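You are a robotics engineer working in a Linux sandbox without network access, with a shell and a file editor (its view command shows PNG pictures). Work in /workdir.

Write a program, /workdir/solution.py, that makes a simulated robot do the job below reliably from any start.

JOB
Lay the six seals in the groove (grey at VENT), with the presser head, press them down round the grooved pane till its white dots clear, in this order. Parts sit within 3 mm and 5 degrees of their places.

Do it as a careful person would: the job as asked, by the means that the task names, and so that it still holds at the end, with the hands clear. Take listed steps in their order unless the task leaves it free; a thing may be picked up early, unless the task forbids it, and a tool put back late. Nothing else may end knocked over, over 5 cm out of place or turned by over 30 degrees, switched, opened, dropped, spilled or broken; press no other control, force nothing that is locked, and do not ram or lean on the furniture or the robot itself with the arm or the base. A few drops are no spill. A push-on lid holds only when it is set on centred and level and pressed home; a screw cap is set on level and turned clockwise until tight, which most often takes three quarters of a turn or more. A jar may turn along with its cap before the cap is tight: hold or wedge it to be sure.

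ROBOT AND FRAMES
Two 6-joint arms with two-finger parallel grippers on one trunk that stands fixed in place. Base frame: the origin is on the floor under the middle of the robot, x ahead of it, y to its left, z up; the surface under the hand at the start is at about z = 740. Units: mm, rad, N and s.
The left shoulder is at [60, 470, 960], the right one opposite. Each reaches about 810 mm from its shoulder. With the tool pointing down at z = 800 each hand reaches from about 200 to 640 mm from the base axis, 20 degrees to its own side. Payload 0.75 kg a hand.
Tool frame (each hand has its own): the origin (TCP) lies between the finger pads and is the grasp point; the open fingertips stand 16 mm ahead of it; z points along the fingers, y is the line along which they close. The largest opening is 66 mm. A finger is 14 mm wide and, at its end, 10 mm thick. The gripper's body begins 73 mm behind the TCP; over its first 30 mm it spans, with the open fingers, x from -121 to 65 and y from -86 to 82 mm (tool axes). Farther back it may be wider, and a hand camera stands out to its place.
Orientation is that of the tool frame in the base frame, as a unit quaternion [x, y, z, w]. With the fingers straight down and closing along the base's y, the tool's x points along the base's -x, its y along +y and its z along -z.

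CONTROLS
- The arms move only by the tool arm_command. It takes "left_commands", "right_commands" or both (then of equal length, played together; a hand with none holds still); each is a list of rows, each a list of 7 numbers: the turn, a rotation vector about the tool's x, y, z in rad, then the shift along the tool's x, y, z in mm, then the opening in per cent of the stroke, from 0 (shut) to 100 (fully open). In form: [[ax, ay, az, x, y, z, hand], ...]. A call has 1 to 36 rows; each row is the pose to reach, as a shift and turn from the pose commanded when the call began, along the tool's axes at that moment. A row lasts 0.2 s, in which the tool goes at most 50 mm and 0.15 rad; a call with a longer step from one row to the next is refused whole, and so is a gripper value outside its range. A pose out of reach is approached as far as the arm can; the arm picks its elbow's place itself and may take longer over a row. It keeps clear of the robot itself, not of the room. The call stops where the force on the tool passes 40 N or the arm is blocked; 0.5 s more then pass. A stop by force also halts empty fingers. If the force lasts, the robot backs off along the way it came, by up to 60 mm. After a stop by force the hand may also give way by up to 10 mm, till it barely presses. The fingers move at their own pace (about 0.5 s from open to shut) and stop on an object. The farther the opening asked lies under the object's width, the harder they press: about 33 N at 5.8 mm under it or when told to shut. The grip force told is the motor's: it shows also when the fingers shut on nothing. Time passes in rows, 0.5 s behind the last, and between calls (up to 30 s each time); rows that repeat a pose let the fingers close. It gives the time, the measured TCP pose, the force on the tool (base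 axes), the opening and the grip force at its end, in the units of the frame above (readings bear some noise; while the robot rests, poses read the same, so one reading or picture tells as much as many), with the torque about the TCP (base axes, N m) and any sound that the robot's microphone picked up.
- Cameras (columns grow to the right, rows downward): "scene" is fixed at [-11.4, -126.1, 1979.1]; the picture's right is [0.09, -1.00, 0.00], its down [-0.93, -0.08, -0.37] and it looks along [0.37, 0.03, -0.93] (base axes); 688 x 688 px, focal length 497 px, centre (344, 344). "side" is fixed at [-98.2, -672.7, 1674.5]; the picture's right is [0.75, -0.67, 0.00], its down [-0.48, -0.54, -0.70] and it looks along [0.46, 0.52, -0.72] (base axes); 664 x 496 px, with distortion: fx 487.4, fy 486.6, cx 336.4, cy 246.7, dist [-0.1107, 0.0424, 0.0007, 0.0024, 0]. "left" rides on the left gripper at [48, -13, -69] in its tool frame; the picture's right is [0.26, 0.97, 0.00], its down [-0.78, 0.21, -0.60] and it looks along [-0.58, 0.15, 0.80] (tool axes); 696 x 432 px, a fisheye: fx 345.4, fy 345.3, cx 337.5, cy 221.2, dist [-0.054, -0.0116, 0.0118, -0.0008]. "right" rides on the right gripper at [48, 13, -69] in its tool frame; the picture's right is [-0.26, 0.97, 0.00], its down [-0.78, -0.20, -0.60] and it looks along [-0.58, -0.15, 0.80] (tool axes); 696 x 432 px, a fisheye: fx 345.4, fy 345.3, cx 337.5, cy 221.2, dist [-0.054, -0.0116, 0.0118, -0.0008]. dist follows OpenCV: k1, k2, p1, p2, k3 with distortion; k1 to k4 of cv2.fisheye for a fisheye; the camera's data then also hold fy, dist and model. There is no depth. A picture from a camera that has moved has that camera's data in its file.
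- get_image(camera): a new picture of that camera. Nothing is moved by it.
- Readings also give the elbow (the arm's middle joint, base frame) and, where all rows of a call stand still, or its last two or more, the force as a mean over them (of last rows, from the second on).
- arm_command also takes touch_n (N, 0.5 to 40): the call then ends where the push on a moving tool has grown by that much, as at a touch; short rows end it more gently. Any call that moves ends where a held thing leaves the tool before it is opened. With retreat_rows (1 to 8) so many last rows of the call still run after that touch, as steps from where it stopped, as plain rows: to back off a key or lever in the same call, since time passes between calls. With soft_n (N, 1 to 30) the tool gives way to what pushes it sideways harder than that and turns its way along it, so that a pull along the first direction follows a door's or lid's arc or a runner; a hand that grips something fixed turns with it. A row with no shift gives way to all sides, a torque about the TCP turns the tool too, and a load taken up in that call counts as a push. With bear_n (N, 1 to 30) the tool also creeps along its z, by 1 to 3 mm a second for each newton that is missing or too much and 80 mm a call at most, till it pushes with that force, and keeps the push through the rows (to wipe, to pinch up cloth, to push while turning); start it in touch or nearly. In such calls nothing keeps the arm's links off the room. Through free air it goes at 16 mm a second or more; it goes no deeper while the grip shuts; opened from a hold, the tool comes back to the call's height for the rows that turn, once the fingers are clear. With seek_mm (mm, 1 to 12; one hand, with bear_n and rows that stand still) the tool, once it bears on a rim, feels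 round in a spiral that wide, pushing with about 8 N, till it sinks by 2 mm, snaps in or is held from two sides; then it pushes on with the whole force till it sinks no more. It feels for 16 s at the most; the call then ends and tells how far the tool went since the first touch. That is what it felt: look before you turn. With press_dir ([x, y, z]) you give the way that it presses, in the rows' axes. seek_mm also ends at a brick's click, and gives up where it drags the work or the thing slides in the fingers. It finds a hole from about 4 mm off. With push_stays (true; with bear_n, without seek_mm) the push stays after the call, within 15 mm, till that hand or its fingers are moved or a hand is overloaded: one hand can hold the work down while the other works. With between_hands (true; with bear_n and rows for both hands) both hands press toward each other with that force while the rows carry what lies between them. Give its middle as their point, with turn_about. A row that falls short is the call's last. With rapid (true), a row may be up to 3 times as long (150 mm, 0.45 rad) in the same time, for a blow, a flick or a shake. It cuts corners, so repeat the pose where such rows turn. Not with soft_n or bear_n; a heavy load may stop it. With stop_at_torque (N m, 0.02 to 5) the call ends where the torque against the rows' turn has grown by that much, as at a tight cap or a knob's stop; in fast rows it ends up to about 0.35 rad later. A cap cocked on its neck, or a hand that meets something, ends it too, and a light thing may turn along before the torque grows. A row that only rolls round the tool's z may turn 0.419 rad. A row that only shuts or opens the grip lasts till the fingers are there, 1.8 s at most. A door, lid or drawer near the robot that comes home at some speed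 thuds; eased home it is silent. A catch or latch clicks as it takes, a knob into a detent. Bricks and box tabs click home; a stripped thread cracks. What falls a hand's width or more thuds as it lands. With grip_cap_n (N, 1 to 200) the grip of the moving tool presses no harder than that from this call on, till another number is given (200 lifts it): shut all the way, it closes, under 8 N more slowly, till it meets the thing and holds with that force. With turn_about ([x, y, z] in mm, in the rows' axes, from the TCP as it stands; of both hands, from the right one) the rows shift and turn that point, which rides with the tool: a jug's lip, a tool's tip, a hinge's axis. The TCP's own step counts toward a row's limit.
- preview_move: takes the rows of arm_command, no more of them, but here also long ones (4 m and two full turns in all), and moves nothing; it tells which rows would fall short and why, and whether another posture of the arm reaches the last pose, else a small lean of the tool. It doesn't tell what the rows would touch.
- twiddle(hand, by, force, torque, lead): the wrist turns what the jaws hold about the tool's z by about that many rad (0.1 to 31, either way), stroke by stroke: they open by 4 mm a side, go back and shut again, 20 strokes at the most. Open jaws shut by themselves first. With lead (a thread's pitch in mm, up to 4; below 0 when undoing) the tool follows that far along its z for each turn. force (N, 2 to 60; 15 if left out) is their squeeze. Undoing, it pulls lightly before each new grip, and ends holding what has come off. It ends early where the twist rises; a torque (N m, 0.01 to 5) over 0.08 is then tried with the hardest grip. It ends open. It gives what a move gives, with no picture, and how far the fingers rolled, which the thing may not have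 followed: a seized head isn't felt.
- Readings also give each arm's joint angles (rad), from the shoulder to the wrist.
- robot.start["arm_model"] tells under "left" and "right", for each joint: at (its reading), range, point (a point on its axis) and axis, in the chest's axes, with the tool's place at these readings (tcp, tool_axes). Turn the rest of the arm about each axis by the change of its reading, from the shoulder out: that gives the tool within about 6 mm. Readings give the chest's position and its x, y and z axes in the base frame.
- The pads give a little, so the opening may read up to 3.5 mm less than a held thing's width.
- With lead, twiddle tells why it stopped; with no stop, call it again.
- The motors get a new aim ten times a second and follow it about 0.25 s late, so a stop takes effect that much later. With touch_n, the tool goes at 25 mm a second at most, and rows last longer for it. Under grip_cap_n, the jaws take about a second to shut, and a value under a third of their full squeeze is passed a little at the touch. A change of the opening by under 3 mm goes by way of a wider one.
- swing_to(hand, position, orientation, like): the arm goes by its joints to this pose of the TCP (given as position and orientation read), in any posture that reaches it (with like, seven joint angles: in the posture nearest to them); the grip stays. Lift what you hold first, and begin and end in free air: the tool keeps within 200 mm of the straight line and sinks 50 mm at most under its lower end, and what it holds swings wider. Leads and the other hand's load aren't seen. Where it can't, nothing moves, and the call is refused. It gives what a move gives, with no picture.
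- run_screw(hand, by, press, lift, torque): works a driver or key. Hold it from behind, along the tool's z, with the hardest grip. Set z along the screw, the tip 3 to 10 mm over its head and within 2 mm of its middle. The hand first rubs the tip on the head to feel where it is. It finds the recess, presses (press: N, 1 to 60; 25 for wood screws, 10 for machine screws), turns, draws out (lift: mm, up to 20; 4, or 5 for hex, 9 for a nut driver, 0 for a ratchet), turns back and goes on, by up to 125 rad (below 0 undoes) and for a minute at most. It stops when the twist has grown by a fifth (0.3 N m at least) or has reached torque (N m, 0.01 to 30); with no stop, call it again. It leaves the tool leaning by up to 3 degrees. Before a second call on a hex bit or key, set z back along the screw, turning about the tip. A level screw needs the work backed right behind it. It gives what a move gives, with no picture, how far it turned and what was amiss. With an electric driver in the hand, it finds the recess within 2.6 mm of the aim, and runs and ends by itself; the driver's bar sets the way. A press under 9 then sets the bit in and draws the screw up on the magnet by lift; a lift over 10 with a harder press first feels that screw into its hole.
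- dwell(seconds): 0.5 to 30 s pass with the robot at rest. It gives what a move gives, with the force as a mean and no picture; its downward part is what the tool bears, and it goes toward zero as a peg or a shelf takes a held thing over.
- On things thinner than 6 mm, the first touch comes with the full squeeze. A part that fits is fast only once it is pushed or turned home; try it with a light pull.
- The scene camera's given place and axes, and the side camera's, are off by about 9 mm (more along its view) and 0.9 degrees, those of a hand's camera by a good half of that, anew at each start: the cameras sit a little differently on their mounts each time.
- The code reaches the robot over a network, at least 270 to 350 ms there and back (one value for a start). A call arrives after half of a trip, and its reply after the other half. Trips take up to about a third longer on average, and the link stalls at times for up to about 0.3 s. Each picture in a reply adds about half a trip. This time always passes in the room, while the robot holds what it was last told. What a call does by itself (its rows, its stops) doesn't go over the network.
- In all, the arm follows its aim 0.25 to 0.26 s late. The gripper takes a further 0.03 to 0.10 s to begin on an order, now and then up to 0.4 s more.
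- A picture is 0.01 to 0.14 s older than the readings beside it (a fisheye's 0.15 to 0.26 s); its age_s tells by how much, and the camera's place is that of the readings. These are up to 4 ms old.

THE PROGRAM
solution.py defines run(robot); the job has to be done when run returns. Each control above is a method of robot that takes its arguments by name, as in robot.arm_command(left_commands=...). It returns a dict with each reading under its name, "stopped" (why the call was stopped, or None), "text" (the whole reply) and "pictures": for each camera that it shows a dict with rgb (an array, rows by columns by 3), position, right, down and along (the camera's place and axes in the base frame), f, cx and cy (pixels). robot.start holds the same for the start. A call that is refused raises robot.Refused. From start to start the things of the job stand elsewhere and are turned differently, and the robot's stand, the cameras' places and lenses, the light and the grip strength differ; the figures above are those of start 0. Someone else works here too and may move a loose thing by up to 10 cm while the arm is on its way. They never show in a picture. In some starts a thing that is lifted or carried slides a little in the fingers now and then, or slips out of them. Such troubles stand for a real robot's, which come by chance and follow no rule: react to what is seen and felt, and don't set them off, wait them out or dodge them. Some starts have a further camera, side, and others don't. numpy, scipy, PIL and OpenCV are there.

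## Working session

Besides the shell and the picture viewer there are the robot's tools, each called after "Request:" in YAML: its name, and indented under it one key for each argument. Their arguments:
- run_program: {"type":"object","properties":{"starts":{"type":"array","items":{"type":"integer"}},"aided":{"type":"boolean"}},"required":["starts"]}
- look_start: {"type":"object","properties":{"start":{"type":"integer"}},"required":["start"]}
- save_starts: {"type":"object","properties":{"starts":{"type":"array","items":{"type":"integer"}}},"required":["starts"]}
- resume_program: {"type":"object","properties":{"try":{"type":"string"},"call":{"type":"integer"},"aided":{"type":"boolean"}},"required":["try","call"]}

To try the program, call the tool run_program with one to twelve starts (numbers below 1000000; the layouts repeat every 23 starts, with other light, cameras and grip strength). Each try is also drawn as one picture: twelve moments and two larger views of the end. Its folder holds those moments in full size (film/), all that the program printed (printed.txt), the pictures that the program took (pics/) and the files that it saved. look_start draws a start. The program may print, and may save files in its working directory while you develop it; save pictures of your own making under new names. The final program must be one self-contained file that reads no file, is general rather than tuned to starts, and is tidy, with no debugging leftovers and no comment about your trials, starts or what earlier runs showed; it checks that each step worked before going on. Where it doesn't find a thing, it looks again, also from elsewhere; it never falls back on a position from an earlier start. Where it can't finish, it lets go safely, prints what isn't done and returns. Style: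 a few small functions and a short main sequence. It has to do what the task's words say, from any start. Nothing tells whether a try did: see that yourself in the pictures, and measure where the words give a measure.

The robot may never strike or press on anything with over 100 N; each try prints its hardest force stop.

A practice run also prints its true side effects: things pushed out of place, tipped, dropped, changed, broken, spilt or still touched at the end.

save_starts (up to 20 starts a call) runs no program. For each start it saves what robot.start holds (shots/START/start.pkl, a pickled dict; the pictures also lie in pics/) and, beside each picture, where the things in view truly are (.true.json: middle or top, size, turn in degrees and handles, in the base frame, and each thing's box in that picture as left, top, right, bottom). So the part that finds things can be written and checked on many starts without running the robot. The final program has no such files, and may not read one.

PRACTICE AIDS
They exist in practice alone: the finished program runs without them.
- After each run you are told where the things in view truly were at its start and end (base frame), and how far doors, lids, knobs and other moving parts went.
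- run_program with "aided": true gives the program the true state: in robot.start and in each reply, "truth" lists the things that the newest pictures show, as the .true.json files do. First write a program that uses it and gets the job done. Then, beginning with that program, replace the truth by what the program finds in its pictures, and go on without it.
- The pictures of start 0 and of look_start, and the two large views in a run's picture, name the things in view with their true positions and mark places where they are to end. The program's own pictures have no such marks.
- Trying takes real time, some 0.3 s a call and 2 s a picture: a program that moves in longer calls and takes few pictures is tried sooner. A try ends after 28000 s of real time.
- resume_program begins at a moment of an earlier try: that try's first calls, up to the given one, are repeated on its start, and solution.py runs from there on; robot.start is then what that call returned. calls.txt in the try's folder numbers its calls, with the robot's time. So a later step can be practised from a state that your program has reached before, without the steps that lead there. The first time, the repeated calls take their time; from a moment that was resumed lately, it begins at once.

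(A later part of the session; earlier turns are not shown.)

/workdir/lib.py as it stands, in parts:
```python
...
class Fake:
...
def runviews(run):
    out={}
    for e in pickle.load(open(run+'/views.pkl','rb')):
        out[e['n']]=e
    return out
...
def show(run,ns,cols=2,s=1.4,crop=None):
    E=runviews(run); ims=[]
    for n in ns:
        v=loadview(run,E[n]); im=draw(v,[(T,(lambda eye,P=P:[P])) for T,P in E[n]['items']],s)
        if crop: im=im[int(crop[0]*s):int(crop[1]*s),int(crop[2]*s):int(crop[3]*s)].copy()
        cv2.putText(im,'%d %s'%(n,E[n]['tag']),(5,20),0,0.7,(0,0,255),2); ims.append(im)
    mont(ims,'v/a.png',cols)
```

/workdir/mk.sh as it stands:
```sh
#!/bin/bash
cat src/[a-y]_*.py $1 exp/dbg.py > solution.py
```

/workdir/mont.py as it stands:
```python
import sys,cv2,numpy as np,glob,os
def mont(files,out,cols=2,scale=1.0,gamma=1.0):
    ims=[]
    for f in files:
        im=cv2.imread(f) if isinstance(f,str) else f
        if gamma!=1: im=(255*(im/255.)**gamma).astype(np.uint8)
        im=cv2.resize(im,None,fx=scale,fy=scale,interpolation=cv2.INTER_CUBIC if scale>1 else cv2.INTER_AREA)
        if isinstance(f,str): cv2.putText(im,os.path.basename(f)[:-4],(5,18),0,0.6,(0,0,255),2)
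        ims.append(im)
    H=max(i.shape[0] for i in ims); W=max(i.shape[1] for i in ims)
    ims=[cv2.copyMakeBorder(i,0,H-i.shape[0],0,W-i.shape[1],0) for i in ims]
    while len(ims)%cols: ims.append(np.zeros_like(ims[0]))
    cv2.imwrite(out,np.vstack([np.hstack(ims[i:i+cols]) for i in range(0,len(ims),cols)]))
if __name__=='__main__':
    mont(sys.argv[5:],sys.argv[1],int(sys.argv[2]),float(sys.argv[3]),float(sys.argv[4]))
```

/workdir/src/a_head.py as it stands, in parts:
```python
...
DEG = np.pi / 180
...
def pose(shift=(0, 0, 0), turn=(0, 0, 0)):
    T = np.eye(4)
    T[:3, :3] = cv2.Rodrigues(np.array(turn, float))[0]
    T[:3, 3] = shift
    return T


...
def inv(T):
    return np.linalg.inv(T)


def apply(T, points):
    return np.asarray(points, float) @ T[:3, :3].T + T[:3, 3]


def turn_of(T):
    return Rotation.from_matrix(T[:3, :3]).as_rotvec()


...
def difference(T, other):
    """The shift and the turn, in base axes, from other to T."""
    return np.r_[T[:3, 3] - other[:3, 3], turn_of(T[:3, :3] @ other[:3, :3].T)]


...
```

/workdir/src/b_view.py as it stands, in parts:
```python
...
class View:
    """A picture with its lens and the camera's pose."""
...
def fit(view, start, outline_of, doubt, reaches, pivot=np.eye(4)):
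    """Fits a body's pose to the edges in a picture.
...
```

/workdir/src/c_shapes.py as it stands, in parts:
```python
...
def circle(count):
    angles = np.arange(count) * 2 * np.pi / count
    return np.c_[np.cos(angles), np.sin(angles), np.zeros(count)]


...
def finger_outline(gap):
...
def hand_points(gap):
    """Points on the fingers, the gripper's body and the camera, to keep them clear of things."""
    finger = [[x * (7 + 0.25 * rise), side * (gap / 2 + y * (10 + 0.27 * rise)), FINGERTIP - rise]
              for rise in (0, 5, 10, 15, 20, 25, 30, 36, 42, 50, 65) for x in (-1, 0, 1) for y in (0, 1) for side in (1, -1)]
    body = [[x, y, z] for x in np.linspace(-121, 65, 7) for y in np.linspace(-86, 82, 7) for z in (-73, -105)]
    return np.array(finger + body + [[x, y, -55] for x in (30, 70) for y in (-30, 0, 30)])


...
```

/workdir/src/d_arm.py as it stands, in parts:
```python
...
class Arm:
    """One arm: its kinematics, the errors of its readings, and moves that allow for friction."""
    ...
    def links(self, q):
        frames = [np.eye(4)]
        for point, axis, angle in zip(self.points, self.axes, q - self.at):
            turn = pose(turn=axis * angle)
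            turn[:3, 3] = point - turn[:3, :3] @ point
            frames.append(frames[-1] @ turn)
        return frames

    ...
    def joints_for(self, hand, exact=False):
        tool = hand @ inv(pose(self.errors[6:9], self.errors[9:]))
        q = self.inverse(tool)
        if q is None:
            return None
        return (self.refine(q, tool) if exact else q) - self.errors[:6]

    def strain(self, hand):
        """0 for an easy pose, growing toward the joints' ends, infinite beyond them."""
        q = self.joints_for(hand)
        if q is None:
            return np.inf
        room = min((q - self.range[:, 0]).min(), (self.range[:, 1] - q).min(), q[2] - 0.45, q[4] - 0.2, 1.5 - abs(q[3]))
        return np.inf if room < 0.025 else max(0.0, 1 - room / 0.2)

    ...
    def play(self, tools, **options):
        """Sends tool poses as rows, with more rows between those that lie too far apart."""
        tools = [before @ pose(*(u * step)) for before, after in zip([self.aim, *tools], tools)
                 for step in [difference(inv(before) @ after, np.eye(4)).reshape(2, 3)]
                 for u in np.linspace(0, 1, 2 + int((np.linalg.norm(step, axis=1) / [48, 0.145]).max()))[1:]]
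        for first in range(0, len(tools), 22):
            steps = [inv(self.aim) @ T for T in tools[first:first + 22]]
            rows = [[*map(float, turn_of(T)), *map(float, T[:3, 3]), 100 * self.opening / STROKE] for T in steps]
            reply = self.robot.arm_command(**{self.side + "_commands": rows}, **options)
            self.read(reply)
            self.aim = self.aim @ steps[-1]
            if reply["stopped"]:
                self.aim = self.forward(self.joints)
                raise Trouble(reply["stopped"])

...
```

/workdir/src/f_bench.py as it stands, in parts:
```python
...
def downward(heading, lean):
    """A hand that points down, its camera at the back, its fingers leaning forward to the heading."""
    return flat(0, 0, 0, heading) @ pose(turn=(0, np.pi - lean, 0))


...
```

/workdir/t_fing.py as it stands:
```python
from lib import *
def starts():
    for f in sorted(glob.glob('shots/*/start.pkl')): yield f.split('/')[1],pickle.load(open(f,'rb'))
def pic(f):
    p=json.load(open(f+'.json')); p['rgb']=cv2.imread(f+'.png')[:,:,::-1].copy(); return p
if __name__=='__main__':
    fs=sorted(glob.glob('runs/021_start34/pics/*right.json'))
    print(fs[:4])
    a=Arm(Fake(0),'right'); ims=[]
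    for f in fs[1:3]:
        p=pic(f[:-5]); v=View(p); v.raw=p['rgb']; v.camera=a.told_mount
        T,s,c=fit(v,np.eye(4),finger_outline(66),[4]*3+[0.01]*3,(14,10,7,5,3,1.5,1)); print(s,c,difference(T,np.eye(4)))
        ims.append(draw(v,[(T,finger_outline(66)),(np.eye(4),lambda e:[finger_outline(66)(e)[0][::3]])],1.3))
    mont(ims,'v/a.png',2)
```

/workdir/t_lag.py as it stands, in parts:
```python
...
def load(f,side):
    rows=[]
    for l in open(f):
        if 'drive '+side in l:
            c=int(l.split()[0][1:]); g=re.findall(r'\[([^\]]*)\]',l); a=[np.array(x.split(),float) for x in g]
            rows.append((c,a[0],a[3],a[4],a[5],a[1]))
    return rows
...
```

View /workdir/v/a.png

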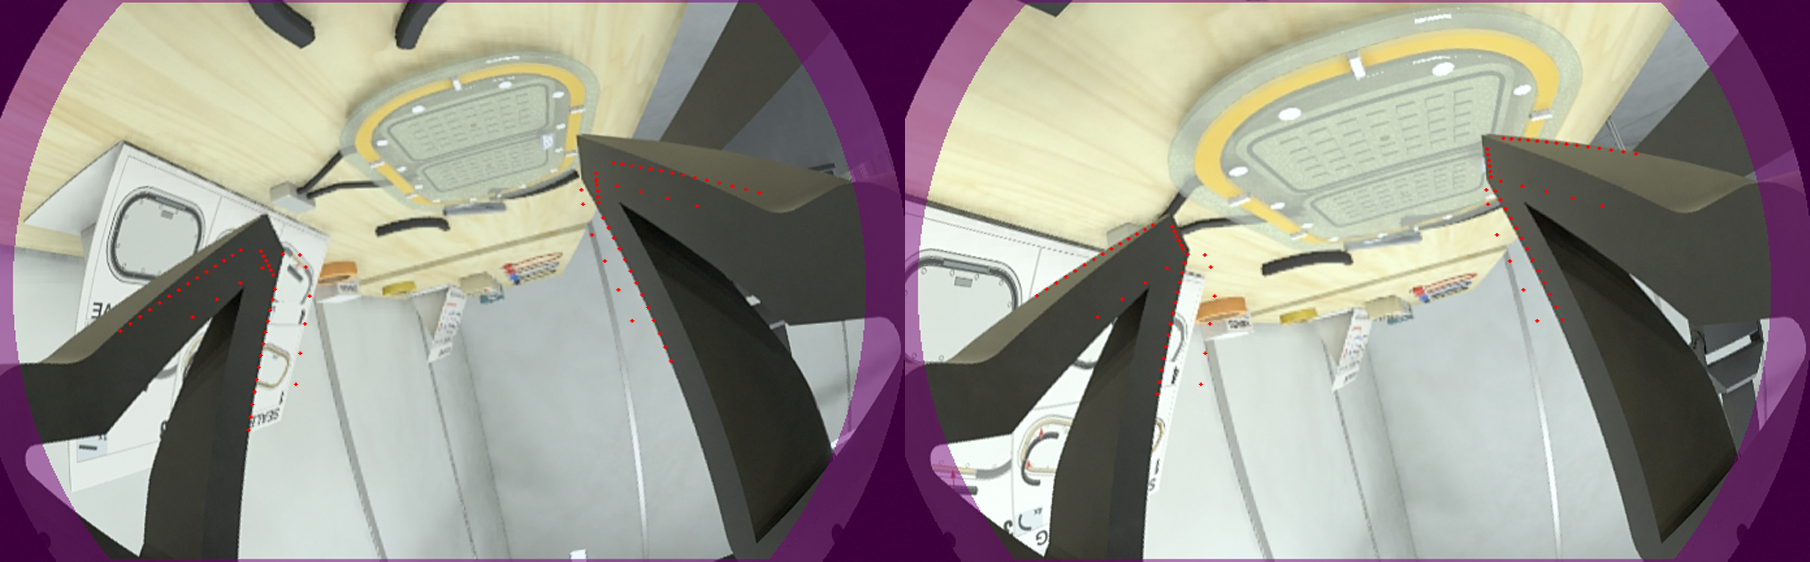

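```bash
cd /workdir && export OMP_NUM_THREADS=1 OPENBLAS_NUM_THREADS=1; cat > t_fing2.py <<'E'
from t_fing import *
fs=sorted(glob.glob('runs/021_start34/pics/*right.json'))
a=Arm(Fake(0),'right')
for f in fs[1:4]:
    p=pic(f[:-5]); v=View(p); v.raw=p['rgb']; v.camera=a.told_mount
    for st in [(0,0,0),(8,0,0),(12,0,-7),(14,0,-3)]:
      for d in ([4]*3+[0.01]*3,[6]*3+[0.02]*3):
        T,s,c=fit(v,pose(st),finger_outline(66),d,(14,10,7,5,3,1.5,1))
        T2,s2,c=fit(v,T,finger_outline(66),d,(5,3,2,1.5,1)); print(f[-15:],st,d[0],round(s,2),round(s2,2),difference(T2,np.eye(4))*np.repeat([1,1/DEG],3))
E
python3 t_fing2.py; python3 -c "
from lib import *
import cv2
show('runs/021_start36',[56,57],2,1.2); a=cv2.imread('v/a.png')
show('runs/021_start39',[31,119],2,1.2); b=cv2.imread('v/a.png')
cv2.imwrite('v/a.png',np.vstack([a,b]))"
```

```text
/029_right.json (0, 0, 0) 4 0.39 0.45 [11.08 -0.42 -9.38 -0.16 -0.02  0.35]
/029_right.json (0, 0, 0) 6 0.44 0.44 [  6.42   0.09 -33.74  -0.33   0.03  -0.  ]
/029_right.json (8, 0, 0) 4 0.88 0.88 [12.19 -0.82 -4.66 -0.42  0.04 -0.18]
/029_right.json (8, 0, 0) 6 0.88 0.88 [12.2  -0.84 -4.68 -0.47  0.03 -0.21]
/029_right.json (12, 0, -7) 4 0.88 0.88 [12.19 -0.82 -4.67 -0.42  0.04 -0.19]
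/029_right.json (12, 0, -7) 6 0.88 0.88 [12.2  -0.84 -4.68 -0.47  0.03 -0.21]
/029_right.json (14, 0, -3) 4 0.88 0.88 [12.19 -0.82 -4.67 -0.42  0.04 -0.18]
/029_right.json (14, 0, -3) 6 0.88 0.88 [12.2  -0.84 -4.67 -0.47  0.03 -0.21]
/031_right.json (0, 0, 0) 4 0.39 0.95 [12.17 -0.77 -4.62 -0.26  0.   -0.09]
/031_right.json (0, 0, 0) 6 0.41 0.41 [  6.37   0.14 -33.85  -0.23   0.02   0.06]
/031_right.json (8, 0, 0) 4 0.95 0.95 [12.18 -0.8  -4.62 -0.36  0.14 -0.13]
/031_right.json (8, 0, 0) 6 0.95 0.95 [12.19 -0.82 -4.64 -0.4   0.15 -0.15]
/031_right.json (12, 0, -7) 4 0.95 0.95 [12.18 -0.81 -4.63 -0.37  0.14 -0.14]
/031_right.json (12, 0, -7) 6 0.95 0.95 [12.19 -0.82 -4.64 -0.4   0.15 -0.15]
/031_right.json (14, 0, -3) 4 0.95 0.95 [12.18 -0.81 -4.62 -0.36  0.14 -0.14]
/031_right.json (14, 0, -3) 6 0.95 0.95 [12.19 -0.82 -4.64 -0.4   0.15 -0.15]
/034_right.json (0, 0, 0) 4 0.44 0.45 [11.1  -0.26 -8.96 -0.08 -0.01  0.69]
/034_right.json (0, 0, 0) 6 0.42 0.44 [  6.02   0.01 -36.13  -0.36   0.14  -0.28]
/034_right.json (8, 0, 0) 4 0.98 0.98 [12.18 -0.81 -4.63 -0.37  0.11 -0.14]
/034_right.json (8, 0, 0) 6 0.98 0.98 [12.18 -0.82 -4.64 -0.42  0.13 -0.16]
/034_right.json (12, 0, -7) 4 0.98 0.98 [12.18 -0.81 -4.63 -0.37  0.11 -0.14]
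/034_right.json (12, 0, -7) 6 0.98 0.98 [12.18 -0.82 -4.65 -0.42  0.13 -0.16]
/034_right.json (14, 0, -3) 4 0.98 0.98 [12.18 -0.81 -4.63 -0.37  0.11 -0.14]
/034_right.json (14, 0, -3) 6 0.98 0.98 [12.18 -0.82 -4.65 -0.42  0.13 -0.16]
```

View /workdir/v/a.png

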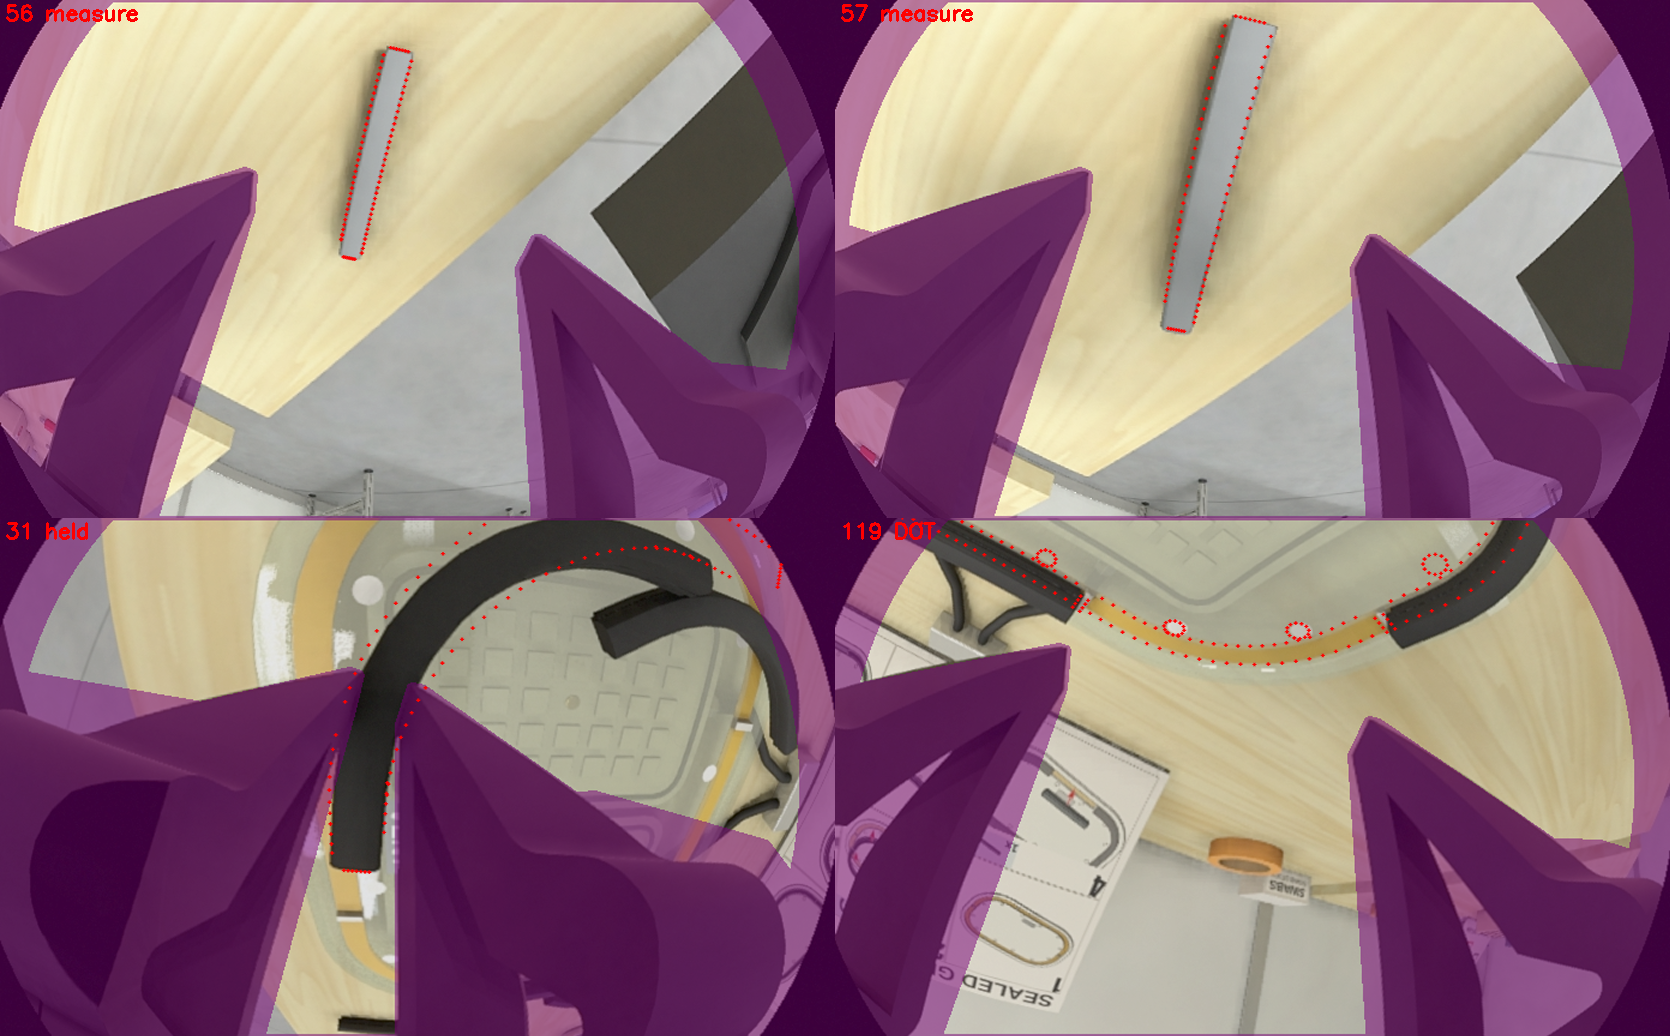

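```bash
cd /workdir && export OMP_NUM_THREADS=1 OPENBLAS_NUM_THREADS=1; grep -E "TOUCH|PRESS|survey|SEATED 0|PLAN|measure|DOT" runs/021_start39/out.txt | awk '/=== PRESS/{c++} c>=1' | cut -c1-190 | grep -vE "^#[0-9]+ t[0-9]+  PRESS" | head -42; python3 - <<'E'
from lib import *
E=runviews('runs/021_start39'); last=None
for n,e in E.items():
    if e['truth'] and n>85:
        c=[(t['centre'],t['tilt']) for t in e['truth'] if t['name'].startswith('corner') and t['centre'][0]>440 and t['centre'][1]>250]
        if c!=last: print(n,e['tag'],e['call'],c)
        last=c
E
```

```text
#241 t600  === PRESS [0, 1, 2, 3, 4, 5]
#246 t620 [v83] measure presser 0.92 81 [ 3.69 -0.49 -0.64 -0.   -0.01  0.  ] [ 576.69 -162.49  739.36] TRUE [570.0, -165.0, 769.0] yaw 81.0 tilt 0 z [740.0, 798.0]
#246 t620  PLAN presser right 3.12 [-2. -1. 32.] lean 9.00 55.40 [291.   3. 740.]
#248 t626 [v84] measure presser 0.92 82 [ 0.21  0.43 -0.32  0.   -0.01  0.  ] [ 576.9  -162.05  739.04] TRUE [570.0, -165.0, 769.0] yaw 81.0 tilt 0 z [740.0, 798.0]
#265 t669 [v86] measure presser 0.93 84 [ 2.79  0.18 -1.14  0.   -0.01  0.  ] [293.79   3.18 738.86] TRUE [286.0, 1.0, 769.0] yaw 81.0 tilt 0 z [740.0, 798.0]
#265 t669  PLAN presser left 0.00 [-0.  0. 30.] lean 0.00 55.40 [504. 128. 782.]
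#267 t674 [v87] measure presser 0.84 75 [ 0.04  0.45  0.47  0.   -0.    0.  ] [293.84   3.62 739.33] TRUE [286.0, 1.0, 769.0] yaw 81.0 tilt 0 z [740.0, 798.0]
#275 t690  TOUCH [-0.32  0.54 -0.63] [ 1.  -0.2  5.3]
#281 t700  TOUCH [ 0.67 -1.38 -1.42] [ 3.1 -5.3  9.8]
#287 t711  TOUCH [-0.09 -0.28 -0.14] [-3.9  7.   5.8]
#293 t722  TOUCH [-0.05 -0.54 -1.2 ] [ 2.3 -3.   3.5]
#299 t732  TOUCH [-0.32  0.79  1.18] [-9.7  6.6  0.6]
#305 t742  TOUCH [1.19 0.77 0.17] [ 3.2 -1.5  2.1]
#311 t753  TOUCH [ 0.39  0.66 -0.51] [-11.7   4.5   1. ]
#317 t763  TOUCH [-0.06 -0.1   0.48] [ 1.8 -1.7  3.3]
#323 t774  TOUCH [-2.39 -0.9  -3.15] [1.  0.8 2.8]
#329 t784  TOUCH [1.33 0.03 1.5 ] [-5.9  0.3  7.4]
#335 t795  TOUCH [-0.06  1.47 -0.33] [-1.8  0.7  8.2]
#341 t805  TOUCH [ 0.46 -0.28 -0.54] [ 1.3 -0.9  6.7]
#351 t826 [v101] DOT 0 183.01 126.84
#353 t829 [v102] DOT 0 201.85 132.19
#355 t833 [v103] DOT 0 153.10 116.60
#358 t840 [v104] DOT 1 137.01 145.62
#358 t840 [v105] DOT 1 156.40 145.62
#361 t849 [v106] DOT 2 130.17 134.45
#361 t849 [v107] DOT 2 126.38 134.45
#364 t860 [v108] DOT 3 122.22 128.29
#364 t860 [v109] DOT 3 118.26 128.29
#367 t868 [v110] DOT 4 104.26 112.66
#367 t868 [v111] DOT 4 109.19 112.66
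#370 t878 [v112] DOT 5 124.15 128.55
#370 t878 [v113] DOT 5 124.00 128.55
#370 t878  === PRESS [0]
#373 t888 [v114] measure presser 0.94 85 [ 0.37  0.85 -1.15  0.   -0.01  0.  ] [294.37   3.85 738.85] TRUE [287.0, 1.0, 769.0] yaw 80.0 tilt 0 z [740.0, 798.0]
#373 t888  PLAN presser left 0.00 [-0.  0. 30.] lean 0.00 55.40 [504. 326. 782.]
#375 t893 [v115] measure presser 0.77 68 [ 0.29  1.29 -0.27  0.   -0.01  0.  ] [294.66   5.14 738.58] TRUE [287.0, 1.0, 769.0] yaw 80.0 tilt 0 z [740.0, 798.0]
#383 t910  TOUCH [ 0.68  0.14 -0.96] [-0.9  0.7  2.3]
#389 t921  TOUCH [ 0.83 -1.12 -0.6 ] [-3.9  1.2  2.5]
#399 t942 [v119] DOT 0 182.65 123.34
#401 t945 [v120] DOT 0 198.15 131.11
#403 t949 [v121] DOT 0 154.66 119.26
#406 t956  survey [('corner', [547.0, -11.0, 740.0]), ('corner', [798.0, -294.0, 740.0]), ('presser', [294.0, 6.0, 740.0])] {}
86 measure (265, 'left') []
127 held (441, 'left') [([453.0, 317.0, 815.0], 5)]
129 held (443, 'left') [([452.0, 318.0, 797.0], 0)]
131 pane (452, 'left') [([471.0, 338.0, 774.0], 0)]
```

```bash
cd /workdir && grep -E "survey|SEATED|PLAN|measure|SLOT|TROUBLE" runs/021_start39/out.txt | awk '/=== PRESS/{c++} c<1' | cut -c1-250 | sed -E 's/\[[-0-9. ]{40,}\]//' | head -48
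```

```text
#33 t89  survey [('corner', [449.0, 418.0, 740.0]), ('corner', [547.0, -11.0, 740.0]), ('corner', [328.0, 487.0, 740.0]), ('corner', [283.0, 82.0, 740.0]), ('vent', [303.0, 657.0, 740.0]), ('straight', [342.0, -51.0, 740.0]), ('corner', [798.0, -294.
#33 t89  === SLOT 0
#36 t118 [v13] measure corner 1.00 110 [-0.33 -1.02 -0.86 -0.   -0.    0.04] [285.16  81.77 739.14] TRUE [282.0, 80.0, 748.0] yaw 98.0 tilt 0 z [740.0, 755.0]
#36 t118  PLAN corner left 2.43 [-34.   9.  22.] lean 12.00 36.00 [487. 353. 766.]
#38 t124 [v14] measure corner 0.96 95 [ 0.59  1.18  0.61  0.    0.   -0.  ] [285.76  82.88 739.75] TRUE [282.0, 80.0, 748.0] yaw 98.0 tilt 0 z [740.0, 755.0]
#56 t159 [v20] SEATED 0 0.14  TRUE [472.0, 338.0, 774.0] yaw -46.0 tilt 0 z [766.0, 781.0]
#56 t159  === SLOT 1
#59 t172 [v21] measure corner 1.00 110 [ 2.29  0.32  0.24 -0.   -0.    0.02] [324.42 484.78 740.26] TRUE [324.0, 481.0, 748.0] yaw 53.0 tilt 0 z [740.0, 755.0]
#59 t172  PLAN corner left 1.50 [20.  3. 22.] lean 12.00 36.00 [488. 104. 766.]
#61 t174 [v22] measure corner 1.00 64 [ 0.35  0.89  0.7  -0.   -0.   -0.  ] [324.76 485.66 741.03] TRUE [324.0, 481.0, 748.0] yaw 53.0 tilt 0 z [740.0, 755.0]
#81 t214 [v28] SEATED 1 0.15  TRUE [471.0, 111.0, 774.0] yaw -136.0 tilt 0 z [766.0, 781.0]
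#81 t214  === SLOT 2
#83 t224 [v29] measure corner 1.00 110 [ 2.11  0.75 -0.39 -0.    0.    0.05] [447.6  418.28 739.56] TRUE [444.0, 419.0, 748.0] yaw -173.0 tilt 0 z [740.0, 755.0]
#83 t224  PLAN corner left 2.68 [34.  9. 22.] lean 0.00 36.00 [348. 352. 766.]
#85 t228 [v30] measure corner 1.00 86 [-0.91  0.62  1.29  0.    0.   -0.  ] [446.71 418.91 740.86] TRUE [444.0, 419.0, 748.0] yaw -173.0 tilt 0 z [740.0, 755.0]
#93 t244  TROUBLE the corner is not as it was in the fingers
#98 t257  STOP stopped in row 6 (left hand): the held thing left the tool; the commanded pose is now the measured one
#102 t265  survey [('corner', [459.0, 430.0, 740.0]), ('corner', [547.0, -11.0, 740.0]), ('vent', [303.0, 657.0, 740.0]), ('straight', [342.0, -51.0, 740.0]), ('corner', [483.0, 322.0, 770.0]), ('corner', [798.0, -294.0, 740.0]), ('presser', [573.0, 
#104 t281 [v33] measure corner 1.00 110 [ 2.22 -4.88 -1.32 -0.   -0.01 -0.12] [481.5  317.9  768.69] TRUE [476.0, 311.0, 778.0] yaw -15.0 tilt 0 z [770.0, 786.0]
#104 t281  PLAN corner left 4.21 [31.  7. 22.] lean 0.00 26.00 [564. 381. 740.]
#106 t293 [v34] measure corner 1.00 91 [ 0.47 -0.08  0.64 -0.01  0.   -0.01] [481.87 317.84 769.46] TRUE [476.0, 311.0, 778.0] yaw -15.0 tilt 0 z [770.0, 786.0]
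#120 t323 [v36] measure corner 1.00 101 [ 2.24  0.89 -0.24 -0.   -0.    0.02] [580.02 385.46 739.76] TRUE [579.0, 384.0, 748.0] yaw 121.0 tilt 0 z [740.0, 755.0]
#120 t323  PLAN corner left 0.00 [ 0. -0. 22.] lean 0.00 36.00 [564. 381. 740.]
#122 t330 [v37] measure corner 1.00 80 [-0.75  0.68  0.32  0.   -0.   -0.01] [579.31 386.06 740.13] TRUE [579.0, 384.0, 748.0] yaw 121.0 tilt 0 z [740.0, 755.0]
#132 t349  === SLOT 2
#134 t358 [v39] measure corner 1.00 110 [ 0.45  0.46 -0.24 -0.    0.   -0.07] [454.39 430.05 739.72] TRUE [452.0, 430.0, 748.0] yaw 175.0 tilt 0 z [740.0, 755.0]
#134 t358  PLAN corner left 2.68 [34.  9. 22.] lean 0.00 36.00 [348. 352. 766.]
#136 t363 [v40] measure corner 0.99 78 [-0.29  0.33  0.31 -0.   -0.   -0.  ] [454.15 430.38 740.01] TRUE [452.0, 430.0, 748.0] yaw 175.0 tilt 0 z [740.0, 755.0]
#154 t399 [v46] SEATED 2 0.32  TRUE [356.0, 338.0, 774.0] yaw 45.0 tilt 0 z [766.0, 781.0]
#154 t399  === SLOT 3
#157 t411 [v47] measure corner 0.99 109 [ 2.5   0.13 -0.07 -0.01 -0.    0.02] [577.3  384.68 739.92] TRUE [577.0, 383.0, 748.0] yaw 121.0 tilt 0 z [740.0, 755.0]
#157 t411  PLAN corner left 2.43 [-34.   9.  22.] lean 12.00 36.00 [349. 103. 766.]
#159 t414 [v48] measure corner 0.97 96 [ 0.32  1.36  0.72  0.   -0.   -0.  ] [577.65 385.99 740.65] TRUE [577.0, 383.0, 748.0] yaw 121.0 tilt 0 z [740.0, 755.0]
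#175 t444 [v54] SEATED 3 0.28  TRUE [355.0, 112.0, 774.0] yaw 134.0 tilt 0 z [766.0, 781.0]
#175 t444  === SLOT 4
#178 t452 [v55] measure straight 1.00 84 [-0.95 -1.59 -0.89  0.    0.    0.03] [344.05 -52.59 739.11] TRUE [337.0, -56.0, 748.0] yaw -10.0 tilt 0 z [740.0, 755.0]
#178 t452  PLAN straight left 0.84 [19. -0. 22.] lean 12.00 36.00 [508. 228. 766.]
#180 t456 [v56] measure straight 1.00 76 [ 0.32  1.22 -0.49 -0.   -0.   -0.  ] [344.37 -51.37 738.62] TRUE [337.0, -56.0, 748.0] yaw -10.0 tilt 0 z [740.0, 755.0]
#201 t497 [v62] SEATED 4 0.98  TRUE [504.0, 224.0, 774.0] yaw -90.0 tilt 0 z [766.0, 782.0]
#201 t497  === SLOT 5
#203 t504 [v63] measure vent 1.00 84 [ 0.94 -1.35  0.02 -0.    0.    0.04] [297.94 655.65 740.02] TRUE [296.0, 654.0, 748.0] yaw -142.0 tilt 0 z [740.0, 755.0]
#203 t504  PLAN vent left 0.83 [-20.   0.  22.] lean 0.00 36.00 [328. 228. 766.]
#205 t507 [v64] measure vent 1.00 84 [-0.91 -0.19  1.41 -0.   -0.    0.  ] [297.02 655.46 741.43] TRUE [296.0, 654.0, 748.0] yaw -142.0 tilt 0 z [740.0, 755.0]
#224 t546 [v70] SEATED 5 0.16  TRUE [324.0, 224.0, 774.0] yaw 90.0 tilt 0 z [766.0, 781.0]
#227 t556 [v72] SEATED 0 0.96  TRUE [356.0, 338.0, 774.0] yaw 45.0 tilt 0 z [766.0, 781.0]
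#229 t562 [v74] SEATED 1 0.15  TRUE [471.0, 111.0, 774.0] yaw -136.0 tilt 0 z [766.0, 781.0]
#232 t571 [v76] SEATED 2 0.35  TRUE [356.0, 338.0, 774.0] yaw 45.0 tilt 0 z [766.0, 781.0]
#235 t582 [v78] SEATED 3 0.41  TRUE [355.0, 111.0, 774.0] yaw 135.0 tilt 0 z [766.0, 781.0]
```

```bash
cd /workdir && for k in 35 37; do grep -B4 -A8 -E "STOP" runs/021_start$k/out.txt | grep -E "drive|gripped|held|STOP|measure|survey" | sed -E 's/way \[.*F \[/F [/' | cut -c1-190; echo; done; grep -h "SEATED" runs/021_start3[578]/out.txt | awk '$6>1.2' | cut -c1-200
```

```text
#255 t644     drive r [ 582. -145.  795.] bow 0.00 err [-0.6  0.  -0.7] [-0.1  0.1  0.1] F [-1  0  2] w 55.30
#256 t646     drive r [ 582. -145.  771.] bow 0.00 err [-0.4  0.1  1. ] [ 0.   0.1 -0.3] F [-3 -2  4] w 55.30
#257 t647  gripped 31.20 [-0.08  0.37  4.33]
#258 t650     drive r [ 584. -145.  847.] bow 0.00 err [ 1.5 -0.5  1.4] [-0.2 -0.3  0.2] F [-2 -2 -8] w 0.00
#259 t651  STOP stopped in row 1 (right hand): the held thing left the tool; the commanded pose is now the measured one
#259 t651  TROUBLE stopped in row 1 (right hand): the held thing left the tool; the commanded pose is now the measured one
#261 t654     drive r [ 586. -147.  907.] bow 0.00 err [ 2.1 -2.6  8.7] [-0.1 -0.8  0.1] F [-3 -2 -6] w 13.00
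#263 t662     drive r [ 222. -714.  984.] bow 0 err [ 1.3 -2.3 -6. ] [ 1.3 -0.   0. ] F [  7 -10   1] w 13.00
#264 t662  survey [('straight', [846.0, -405.0, 740.0]), ('presser', [591.0, -135.0, 740.0])] {}
#266 t671     drive l [459. 255. 863.] bow 0 err [-0.6 -4.5 10.7] [-1.2 -1.2 -0. ] F [-7  6  2] w 65.90
#268 t676     drive l [479. 122. 854.] bow 0 err [-0.8 -1.2  1.9] [-0.1  0.1 -0.4] F [-10   6   1] w 65.90
#306 t786 [v100] measure presser 0.87 72 [ 0.32  0.37  0.28  0.   -0.01  0.  ] [333.8    5.3  738.73] TRUE [329.0, 11.0, 769.0] yaw -53.0 tilt 0 z [740.0, 798.0]
#307 t789     drive l [329.   5. 796.] bow 0.00 err [ 1.1 -0.2 -1.7] [-0.2 -0.1  0.1] F [ 1 -4  4] w 55.80
#308 t791     drive l [330.   5. 772.] bow 0.00 err [ 1.2 -0.3  0.1] [ 0.  -0.2 -0.3] F [ 2 -3  4] w 55.80
#309 t793  gripped 31.40 [ 0.92 -0.25 -0.36]
#310 t795  STOP stopped in row 7 (left hand): the held thing left the tool; the commanded pose is now the measured one
#310 t795  TROUBLE stopped in row 7 (left hand): the held thing left the tool; the commanded pose is now the measured one
#312 t799     drive l [331.   6. 890.] bow 0.00 err [ 0.6  1.9 -1.5] [-0.2  0.1  0.1] F [ 2 -1 -6] w 13.10
#314 t808     drive l [117. 755. 978.] bow 0 err [  0.    0.5 -12.5] [-2.5 -0.3 -0.1] F [2 9 0] w 13.10
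#315 t808  survey [('straight', [846.0, -405.0, 740.0]), ('presser', [336.0, 0.0, 740.0])] {}
#317 t817     drive l [457. 256. 860.] bow 0 err [-2.1 -3.2  7.1] [-1.1 -0.7 -0.2] F [-7  6  3] w 66.00
#319 t822     drive l [480. 125. 854.] bow 0 err [0.3 1.9 1. ] [0.1 0.1 0.3] F [-10   6   4] w 66.00

#358 t799     drive r [311.   2. 772.] bow 0.00 err [0.6 1.3 1.4] [ 0.1 -0.  -0. ] F [1 3 4] w 55.00
#359 t800     drive r [311.   1. 770.] bow 0.00 err [ 0.6 -0.2 -0.3] [-0.  -0.2  0.2] F [ 4 11 -3] w 55.00
#360 t801  gripped 31.20 [0.47 0.04 1.54]
#361 t804     drive r [310.  -0. 839.] bow 0.00 err [-0.8 -1.2 -2.4] [-0.5  0.3 -0.1] F [ 1  0 -9] w 31.20
#362 t807  STOP stopped in row 8 (right hand): the held thing left the tool; the commanded pose is now the measured one
#362 t807  TROUBLE stopped in row 8 (right hand): the held thing left the tool; the commanded pose is now the measured one
#364 t810     drive r [472. -35. 899.] bow 0.00 err [0.5 0.3 6.9] [ 0.4 -0.3  0. ] F [ 5  4 -5] w 12.80
#366 t818     drive r [ 248. -694.  982.] bow 0 err [ 3.5 -0.4 -8.1] [ 1.8 -0.8  0.3] F [ 7 -8  0] w 12.80
#367 t818  survey [('presser', [426.0, 3.0, 740.0])] {}
#369 t828     drive r [385. -19. 880.] bow 0 err [ 0.4  2.  13.8] [ 0.1 -1.9 -0.2] F [ -8 -12  -1] w 66.20
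#370 t828 [v108] measure presser 0.89 79 [ 2.27  1.09 -0.85 -0.   -0.01  0.  ] [431.27   7.09 739.15] TRUE [429.0, 0.0, 769.0] yaw 118.0 tilt 0 z [740.0, 798.0]

#88 t234 [v27] SEATED 1 1.79 [ 2.6 -7.6 -7.6  0.4  0.2  0.3  0.1  0.   0.2  0.   0.2 -0.  -0.2 -0.1  0.   0.3] TRUE [506.0, 76.0, 774.0] yaw -135.0 tilt 0 z [766.0, 781.0]
#237 t593 [v75] SEATED 3 1.83 [ 1.3  1.3 -6.6  1.4  1.4  1.4  1.6  1.6  1.9  1.6  1.8  1.8  1.8  2.   2.1  2.1] TRUE [391.0, 76.0, 774.0] yaw 135.0 tilt 0 z [766.0, 781.0]
#107 t246 [v34] SEATED 2 5.45 [ 6.1  6.8  6.6  5.8  5.3  0.  -0.1 -0.1  0.   0.3 -0.  -0.   0.1  0.2  0.2  0.4] TRUE [391.0, 443.0, 774.0] yaw 45.0 tilt 0 z [766.0, 781.0]
#175 t392 [v71] SEATED 5 7.41 [-6.8 -7.1 -7.3 -7.1  2.  -7.2 -0.7 -7.3 -7.2 -7.4 -7.2 -7.5] TRUE [252.0, 296.0, 774.0] yaw 90.0 tilt 0 z [766.0, 781.0]
#195 t453 [v85] SEATED 5 7.55 [-6.9 -7.1  2.  -7.1 -0.2 -7.2 -7.3  1.9 -7.2 -7.6 -7.3 -7.5] TRUE [252.0, 296.0, 774.0] yaw 90.0 tilt 0 z [766.0, 781.0]
```

```bash
cd /workdir && cat > exp/e12.py <<'E'
def run(robot):
    import pickle
    rng=np.random.default_rng(0); out=[]
    for side in ('right','left'):
        arm=Arm(robot,side); n=0
        while n<450:
            p=[rng.uniform(130,330),rng.uniform(-200,200),rng.uniform(760,900)]
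            if n%3==0: p=[rng.uniform(130,420),arm.shoulder[1]+rng.uniform(-260,260),rng.uniform(760,900)]
            T=pose(p)@downward(rng.uniform(-np.pi,np.pi),rng.choice([-24,-12,0,12,24,35,45])*DEG)
            if arm.strain(T)==np.inf: continue
            n+=1
            S=inv(arm.aim)@T
            r=robot.preview_move(**{side+'_commands':[[*map(float,turn_of(S)),*map(float,S[:3,3]),100]]})
            out.append((side,T,arm.joints_for(T),r['text']))
    pickle.dump(out,open('prev.pkl','wb'))
    from collections import Counter
    import re
    for t,c in Counter(re.sub(r'-?[0-9.]+','#',o[3]) for o in out).most_common(8): print(c,t[:330])
E
./mk.sh exp/e12.py
```

```text
(no output)
```

Request:
run_program:
  starts: [38]
  aided: true

```text
start 38: the program ran to its end; ended at 322 s after 900 calls; force stops 0; side effects: none; picture: runs/022_start38/film.png
truly, at the start (base frame, mm): corner seal middle [472.0, 92.0, 748.0], turned 96.0 degrees; corner seal middle [472.0, 574.0, 748.0], turned 82.0 degrees; corner seal middle [253.0, 483.0, 748.0], turned -162.0 degrees; corner seal middle [289.0, 4.0, 748.0], turned -179.0 degrees; straight seal middle [331.0, -46.0, 748.0], turned -9.0 degrees; vent seal middle [243.0, 678.0, 748.0], turned -171.0 degrees; presser head middle [603.0, -82.0, 769.0], turned -17.0 degrees; grooved pane middle [343.0, 295.0, 766.0], turned -90.0 degrees; seal leaflet middle [691.0, 295.0, 873.0], turned -90.0 degrees
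truly, at the end (base frame, mm): corner seal middle [472.0, 92.0, 748.0], turned 96.0 degrees; corner seal middle [472.0, 574.0, 748.0], turned 82.0 degrees; corner seal middle [253.0, 483.0, 748.0], turned -162.0 degrees; corner seal middle [289.0, 4.0, 748.0], turned -179.0 degrees; straight seal middle [331.0, -46.0, 748.0], turned -9.0 degrees; vent seal middle [243.0, 678.0, 748.0], turned -171.0 degrees; presser head middle [603.0, -82.0, 769.0], turned -17.0 degrees; grooved pane middle [343.0, 295.0, 766.0], turned -90.0 degrees; seal leaflet middle [691.0, 295.0, 873.0], turned -90.0 degrees
518 every row is in reach
85 right hand would fall short: row # (row #: the arm would meet the robot's body; short by # mm and # rad; no clear posture reaches the last pose from here)
79 left hand would fall short: row # (row #: the arm would meet the robot's body; short by # mm and # rad; no clear posture reaches the last pose from here)
42 right hand would fall short: row # (row #: joint # at its end (# is at the shoulder); short by # mm and # rad; another posture of the arm reaches the last pose)
36 left hand would fall short: row # (row #: the arm would meet the other arm; short by # mm and # rad; no clear posture reaches the last pose from here; it does with the tool turned by [#, #, #] rad about the base axes)
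30 left hand would fall short: row # (row #: the arm would meet the other arm; short by # mm and # rad; another posture of the arm reaches the last pose)
28 left hand would fall short: row # (row #: the arm would meet the robot's body; short by # mm and # rad; no clear posture reaches the last pose from here; it does with the tool turned by [#, #, #] rad about the base axes)
25 left hand would fall short: row # (row #: joint # at its end (# is at the shoulder); short by # mm and # rad; another posture of the arm reaches the last pose)
```

```bash
cd /workdir && export OMP_NUM_THREADS=1 OPENBLAS_NUM_THREADS=1; cat > t_body.py <<'E'
from lib import *
D=pickle.load(open('runs/022_start38/prev.pkl','rb'))
arms={s:Arm(Fake(0),s) for s in ('left','right')}
rows=[]
for side,T,q,text in D:
    lab=1 if "robot's body" in text and 'no clear posture' in text else 0 if 'every row' in text else -1
    if lab<0: continue
    a=arms[side]; L=a.links(q)
    wrist=apply(L[4],a.points[4]); elbow=apply(L[2],a.points[2])
    P=apply(T,hand_points(66))
    rows.append((lab,side,T,P,wrist,elbow))
for name,sel in (('middle',lambda T:abs(T[1,3])<205),('own',lambda T:abs(T[1,3])>=205)):
    R=[r for r in rows if sel(r[2])]; lab=np.array([r[0] for r in R]); print(name,len(R),lab.sum())
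    F={'hand x':[r[3][:,0].min() for r in R],'wrist x':[r[4][0] for r in R],
       'hand r':[np.linalg.norm(r[3][:,:2]-([0,0] if name=='middle' else arms[r[1]].shoulder[:2]),axis=1).min() for r in R],
       'wrist r':[np.linalg.norm(r[4][:2]-([0,0] if name=='middle' else arms[r[1]].shoulder[:2])) for r in R]}
    for k,f in F.items():
        f=np.array(f); print('  ',k,'blocked',np.percentile(f[lab==1],[0,50,90,97,100]).round(),'free',np.percentile(f[lab==0],[0,3,10,50]).round())
pickle.dump(rows,open('/tmp/rows.pkl','wb'))
im=np.full((900,500,3),255,np.uint8)
for lab,side,T,P,w,e in rows: cv2.circle(im,(int(w[0]+50),int(450-w[1]*0.55)),3,(0,0,255) if lab else (0,160,0),-1)
im2=np.full((900,500,3),255,np.uint8)
for lab,side,T,P,w,e in rows: cv2.circle(im2,(int(T[0,3]+50),int(450-T[1,3]*0.55)),3,(0,0,255) if lab else (0,160,0),-1)
cv2.imwrite('v/a.png',np.hstack([im,im2]))
E
python3 t_body.py
```

```text
middle 460 152
   hand x blocked [-31.  68. 111. 123. 139.] free [-22.  24.  54. 146.]
   wrist x blocked [ -1. 174. 238. 255. 327.] free [  5.  83. 134. 249.]
   hand r blocked [  7. 108. 169. 191. 197.] free [ 14.  55.  86. 170.]
   wrist r blocked [ 65. 194. 290. 345. 377.] free [ 18. 101. 157. 268.]
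own 274 64
   hand x blocked [-10.  63. 113. 125. 140.] free [  5.  62. 112. 207.]
   wrist x blocked [ 24. 177. 235. 269. 288.] free [ 27. 138. 212. 318.]
   hand r blocked [  5.  53. 137. 168. 194.] free [ 35.  84. 109. 201.]
   wrist r blocked [ 76. 159. 248. 282. 288.] free [108. 181. 212. 304.]
```

View /workdir/v/a.png

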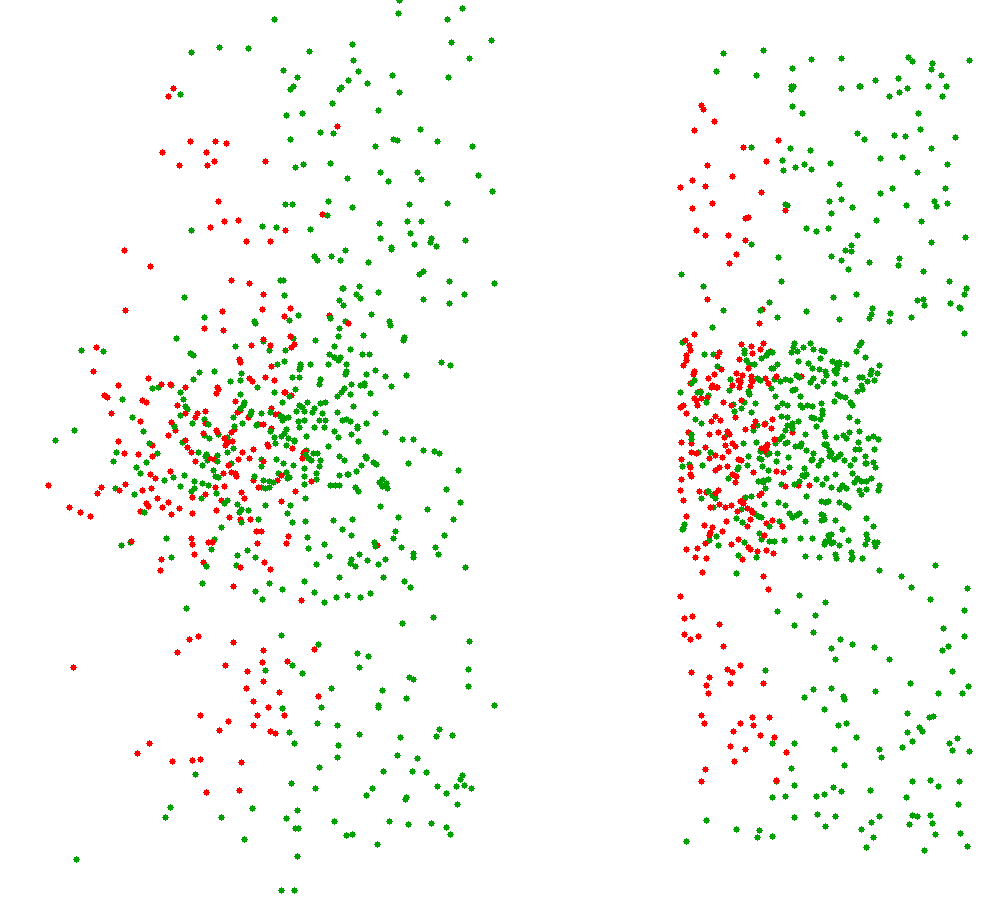

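```bash
cd /workdir && export OMP_NUM_THREADS=1 OPENBLAS_NUM_THREADS=1; python3 - <<'E'
from lib import *
rows=pickle.load(open('/tmp/rows.pkl','rb')); lab=np.array([r[0] for r in rows])
res=[]
for X in range(100,300,10):
  for Z in range(760,960,10):
    pr=np.array([((r[3][:,0]<X)&(r[3][:,2]<Z)&(abs(r[3][:,1])<720)).any() for r in rows])
    res.append(((pr&(lab==0)).sum()+3*(~pr&(lab==1)).sum(),(pr&(lab==0)).sum(),(~pr&(lab==1)).sum(),X,Z))
for r in sorted(res)[:6]: print(r)
print(sorted([r for r in res if r[2]<=3])[:4])
_,_,_,X,Z=sorted(res)[0]
for r in rows:
    if r[0] and not ((r[3][:,0]<X)&(r[3][:,2]<Z)).any(): print(r[1],r[2][:3,3].round(),'z',r[2][:3,2],'wrist',r[4].round())
E
```

```text
(np.int64(71), np.int64(44), np.int64(9), 170, 840)
(np.int64(84), np.int64(21), np.int64(21), 170, 830)
(np.int64(91), np.int64(70), np.int64(7), 170, 850)
(np.int64(92), np.int64(44), np.int64(16), 180, 830)
(np.int64(99), np.int64(72), np.int64(9), 180, 840)
(np.int64(110), np.int64(62), np.int64(16), 190, 830)
[(np.int64(122), np.int64(113), np.int64(3), 160, 880), (np.int64(141), np.int64(141), np.int64(0), 170, 880), (np.int64(149), np.int64(140), np.int64(3), 160, 890), (np.int64(152), np.int64(149), np.int64(1), 140, 940)]
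right [ 135. -307.  888.] z [ 0.55  0.44 -0.71] wrist [  24. -395. 1029.]
right [ 180. -425.  894.] z [ 0.15  0.69 -0.71] wrist [ 150. -563. 1035.]
right [ 140. -344.  871.] z [-0.  0. -1.] wrist [ 140. -344. 1070.]
right [ 211. -519.  831.] z [ 0.2  -0.04 -0.98] wrist [ 170. -511. 1027.]
right [ 220. -487.  811.] z [ 0.21  0.03 -0.98] wrist [ 178. -493. 1006.]
right [ 202. -487.  890.] z [ 0.05  0.4  -0.91] wrist [ 192. -568. 1072.]
right [ 190. -392.  876.] z [-0.03  0.21 -0.98] wrist [ 196. -433. 1071.]
left [158. 518. 880.] z [ 0.  0. -1.] wrist [ 158.  518. 1080.]
left [198. 423. 864.] z [ 0.15 -0.15 -0.98] wrist [ 168.  452. 1060.]
```

```bash
cd /workdir && export OMP_NUM_THREADS=1 OPENBLAS_NUM_THREADS=1; python3 - <<'E'
from lib import *
rows=[r for r in pickle.load(open('/tmp/rows.pkl','rb')) if not (abs(r[2][1,3])>300 and r[2][0,3]<225 and abs(r[2][1,3])<560)]; lab=np.array([r[0] for r in rows]); Ts=np.array([r[2] for r in rows])
print(len(rows),lab.sum())
fing=hand_points(66)[:132]
res=[]
for name,B in dict(box=[[x,y] for x in(-121,65) for y in(-86,82)],cross=[[-121,0],[65,0],[-30,-86],[30,-86],[-30,82],[30,82]],cross2=[[-121,-30],[-121,30],[65,30],[65,-30],[-40,-86],[30,-86],[-40,82],[30,82]],
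    short=[[-60,-30],[-60,30],[65,30],[65,-30],[-40,-86],[30,-86],[-40,82],[30,82]],short2=[[-80,-60],[-80,60],[65,30],[65,-30],[-40,-86],[30,-86],[-40,82],[30,82]]).items():
  B=np.array(B); B=np.vstack([B*u for u in (1,.75,.5)])
  P=np.vstack([fing,[[*b,z] for b in B for z in(-73,-90,-105)],[[x,y,-55] for x in (30,70) for y in (-30,0,30)]])
  W=np.einsum('nij,pj->npi',Ts[:,:3,:3],P)+Ts[:,None,:3,3]
  best=[]
  for X in range(130,230,5):
    for Z in range(800,900,5):
      pr=((W[...,0]<X)&(W[...,2]<Z)&(abs(W[...,1])<720)).any(1)
      best.append((int((pr&(lab==0)).sum()+3*(~pr&(lab==1)).sum()),int((pr&(lab==0)).sum()),int((~pr&(lab==1)).sum()),X,Z))
  print(name,sorted(best)[:3])
E
```

```text
684 171
box [(38, 29, 3, 170, 835), (45, 39, 2, 175, 835), (47, 44, 1, 170, 840)]
cross [(28, 19, 3, 170, 835), (33, 30, 1, 175, 835), (35, 35, 0, 170, 840)]
cross2 [(31, 22, 3, 170, 835), (34, 31, 1, 175, 835), (40, 37, 1, 170, 840)]
short [(34, 22, 4, 170, 835), (36, 30, 2, 175, 835), (40, 37, 1, 170, 840)]
short2 [(31, 22, 3, 170, 835), (33, 30, 1, 175, 835), (40, 37, 1, 170, 840)]
```

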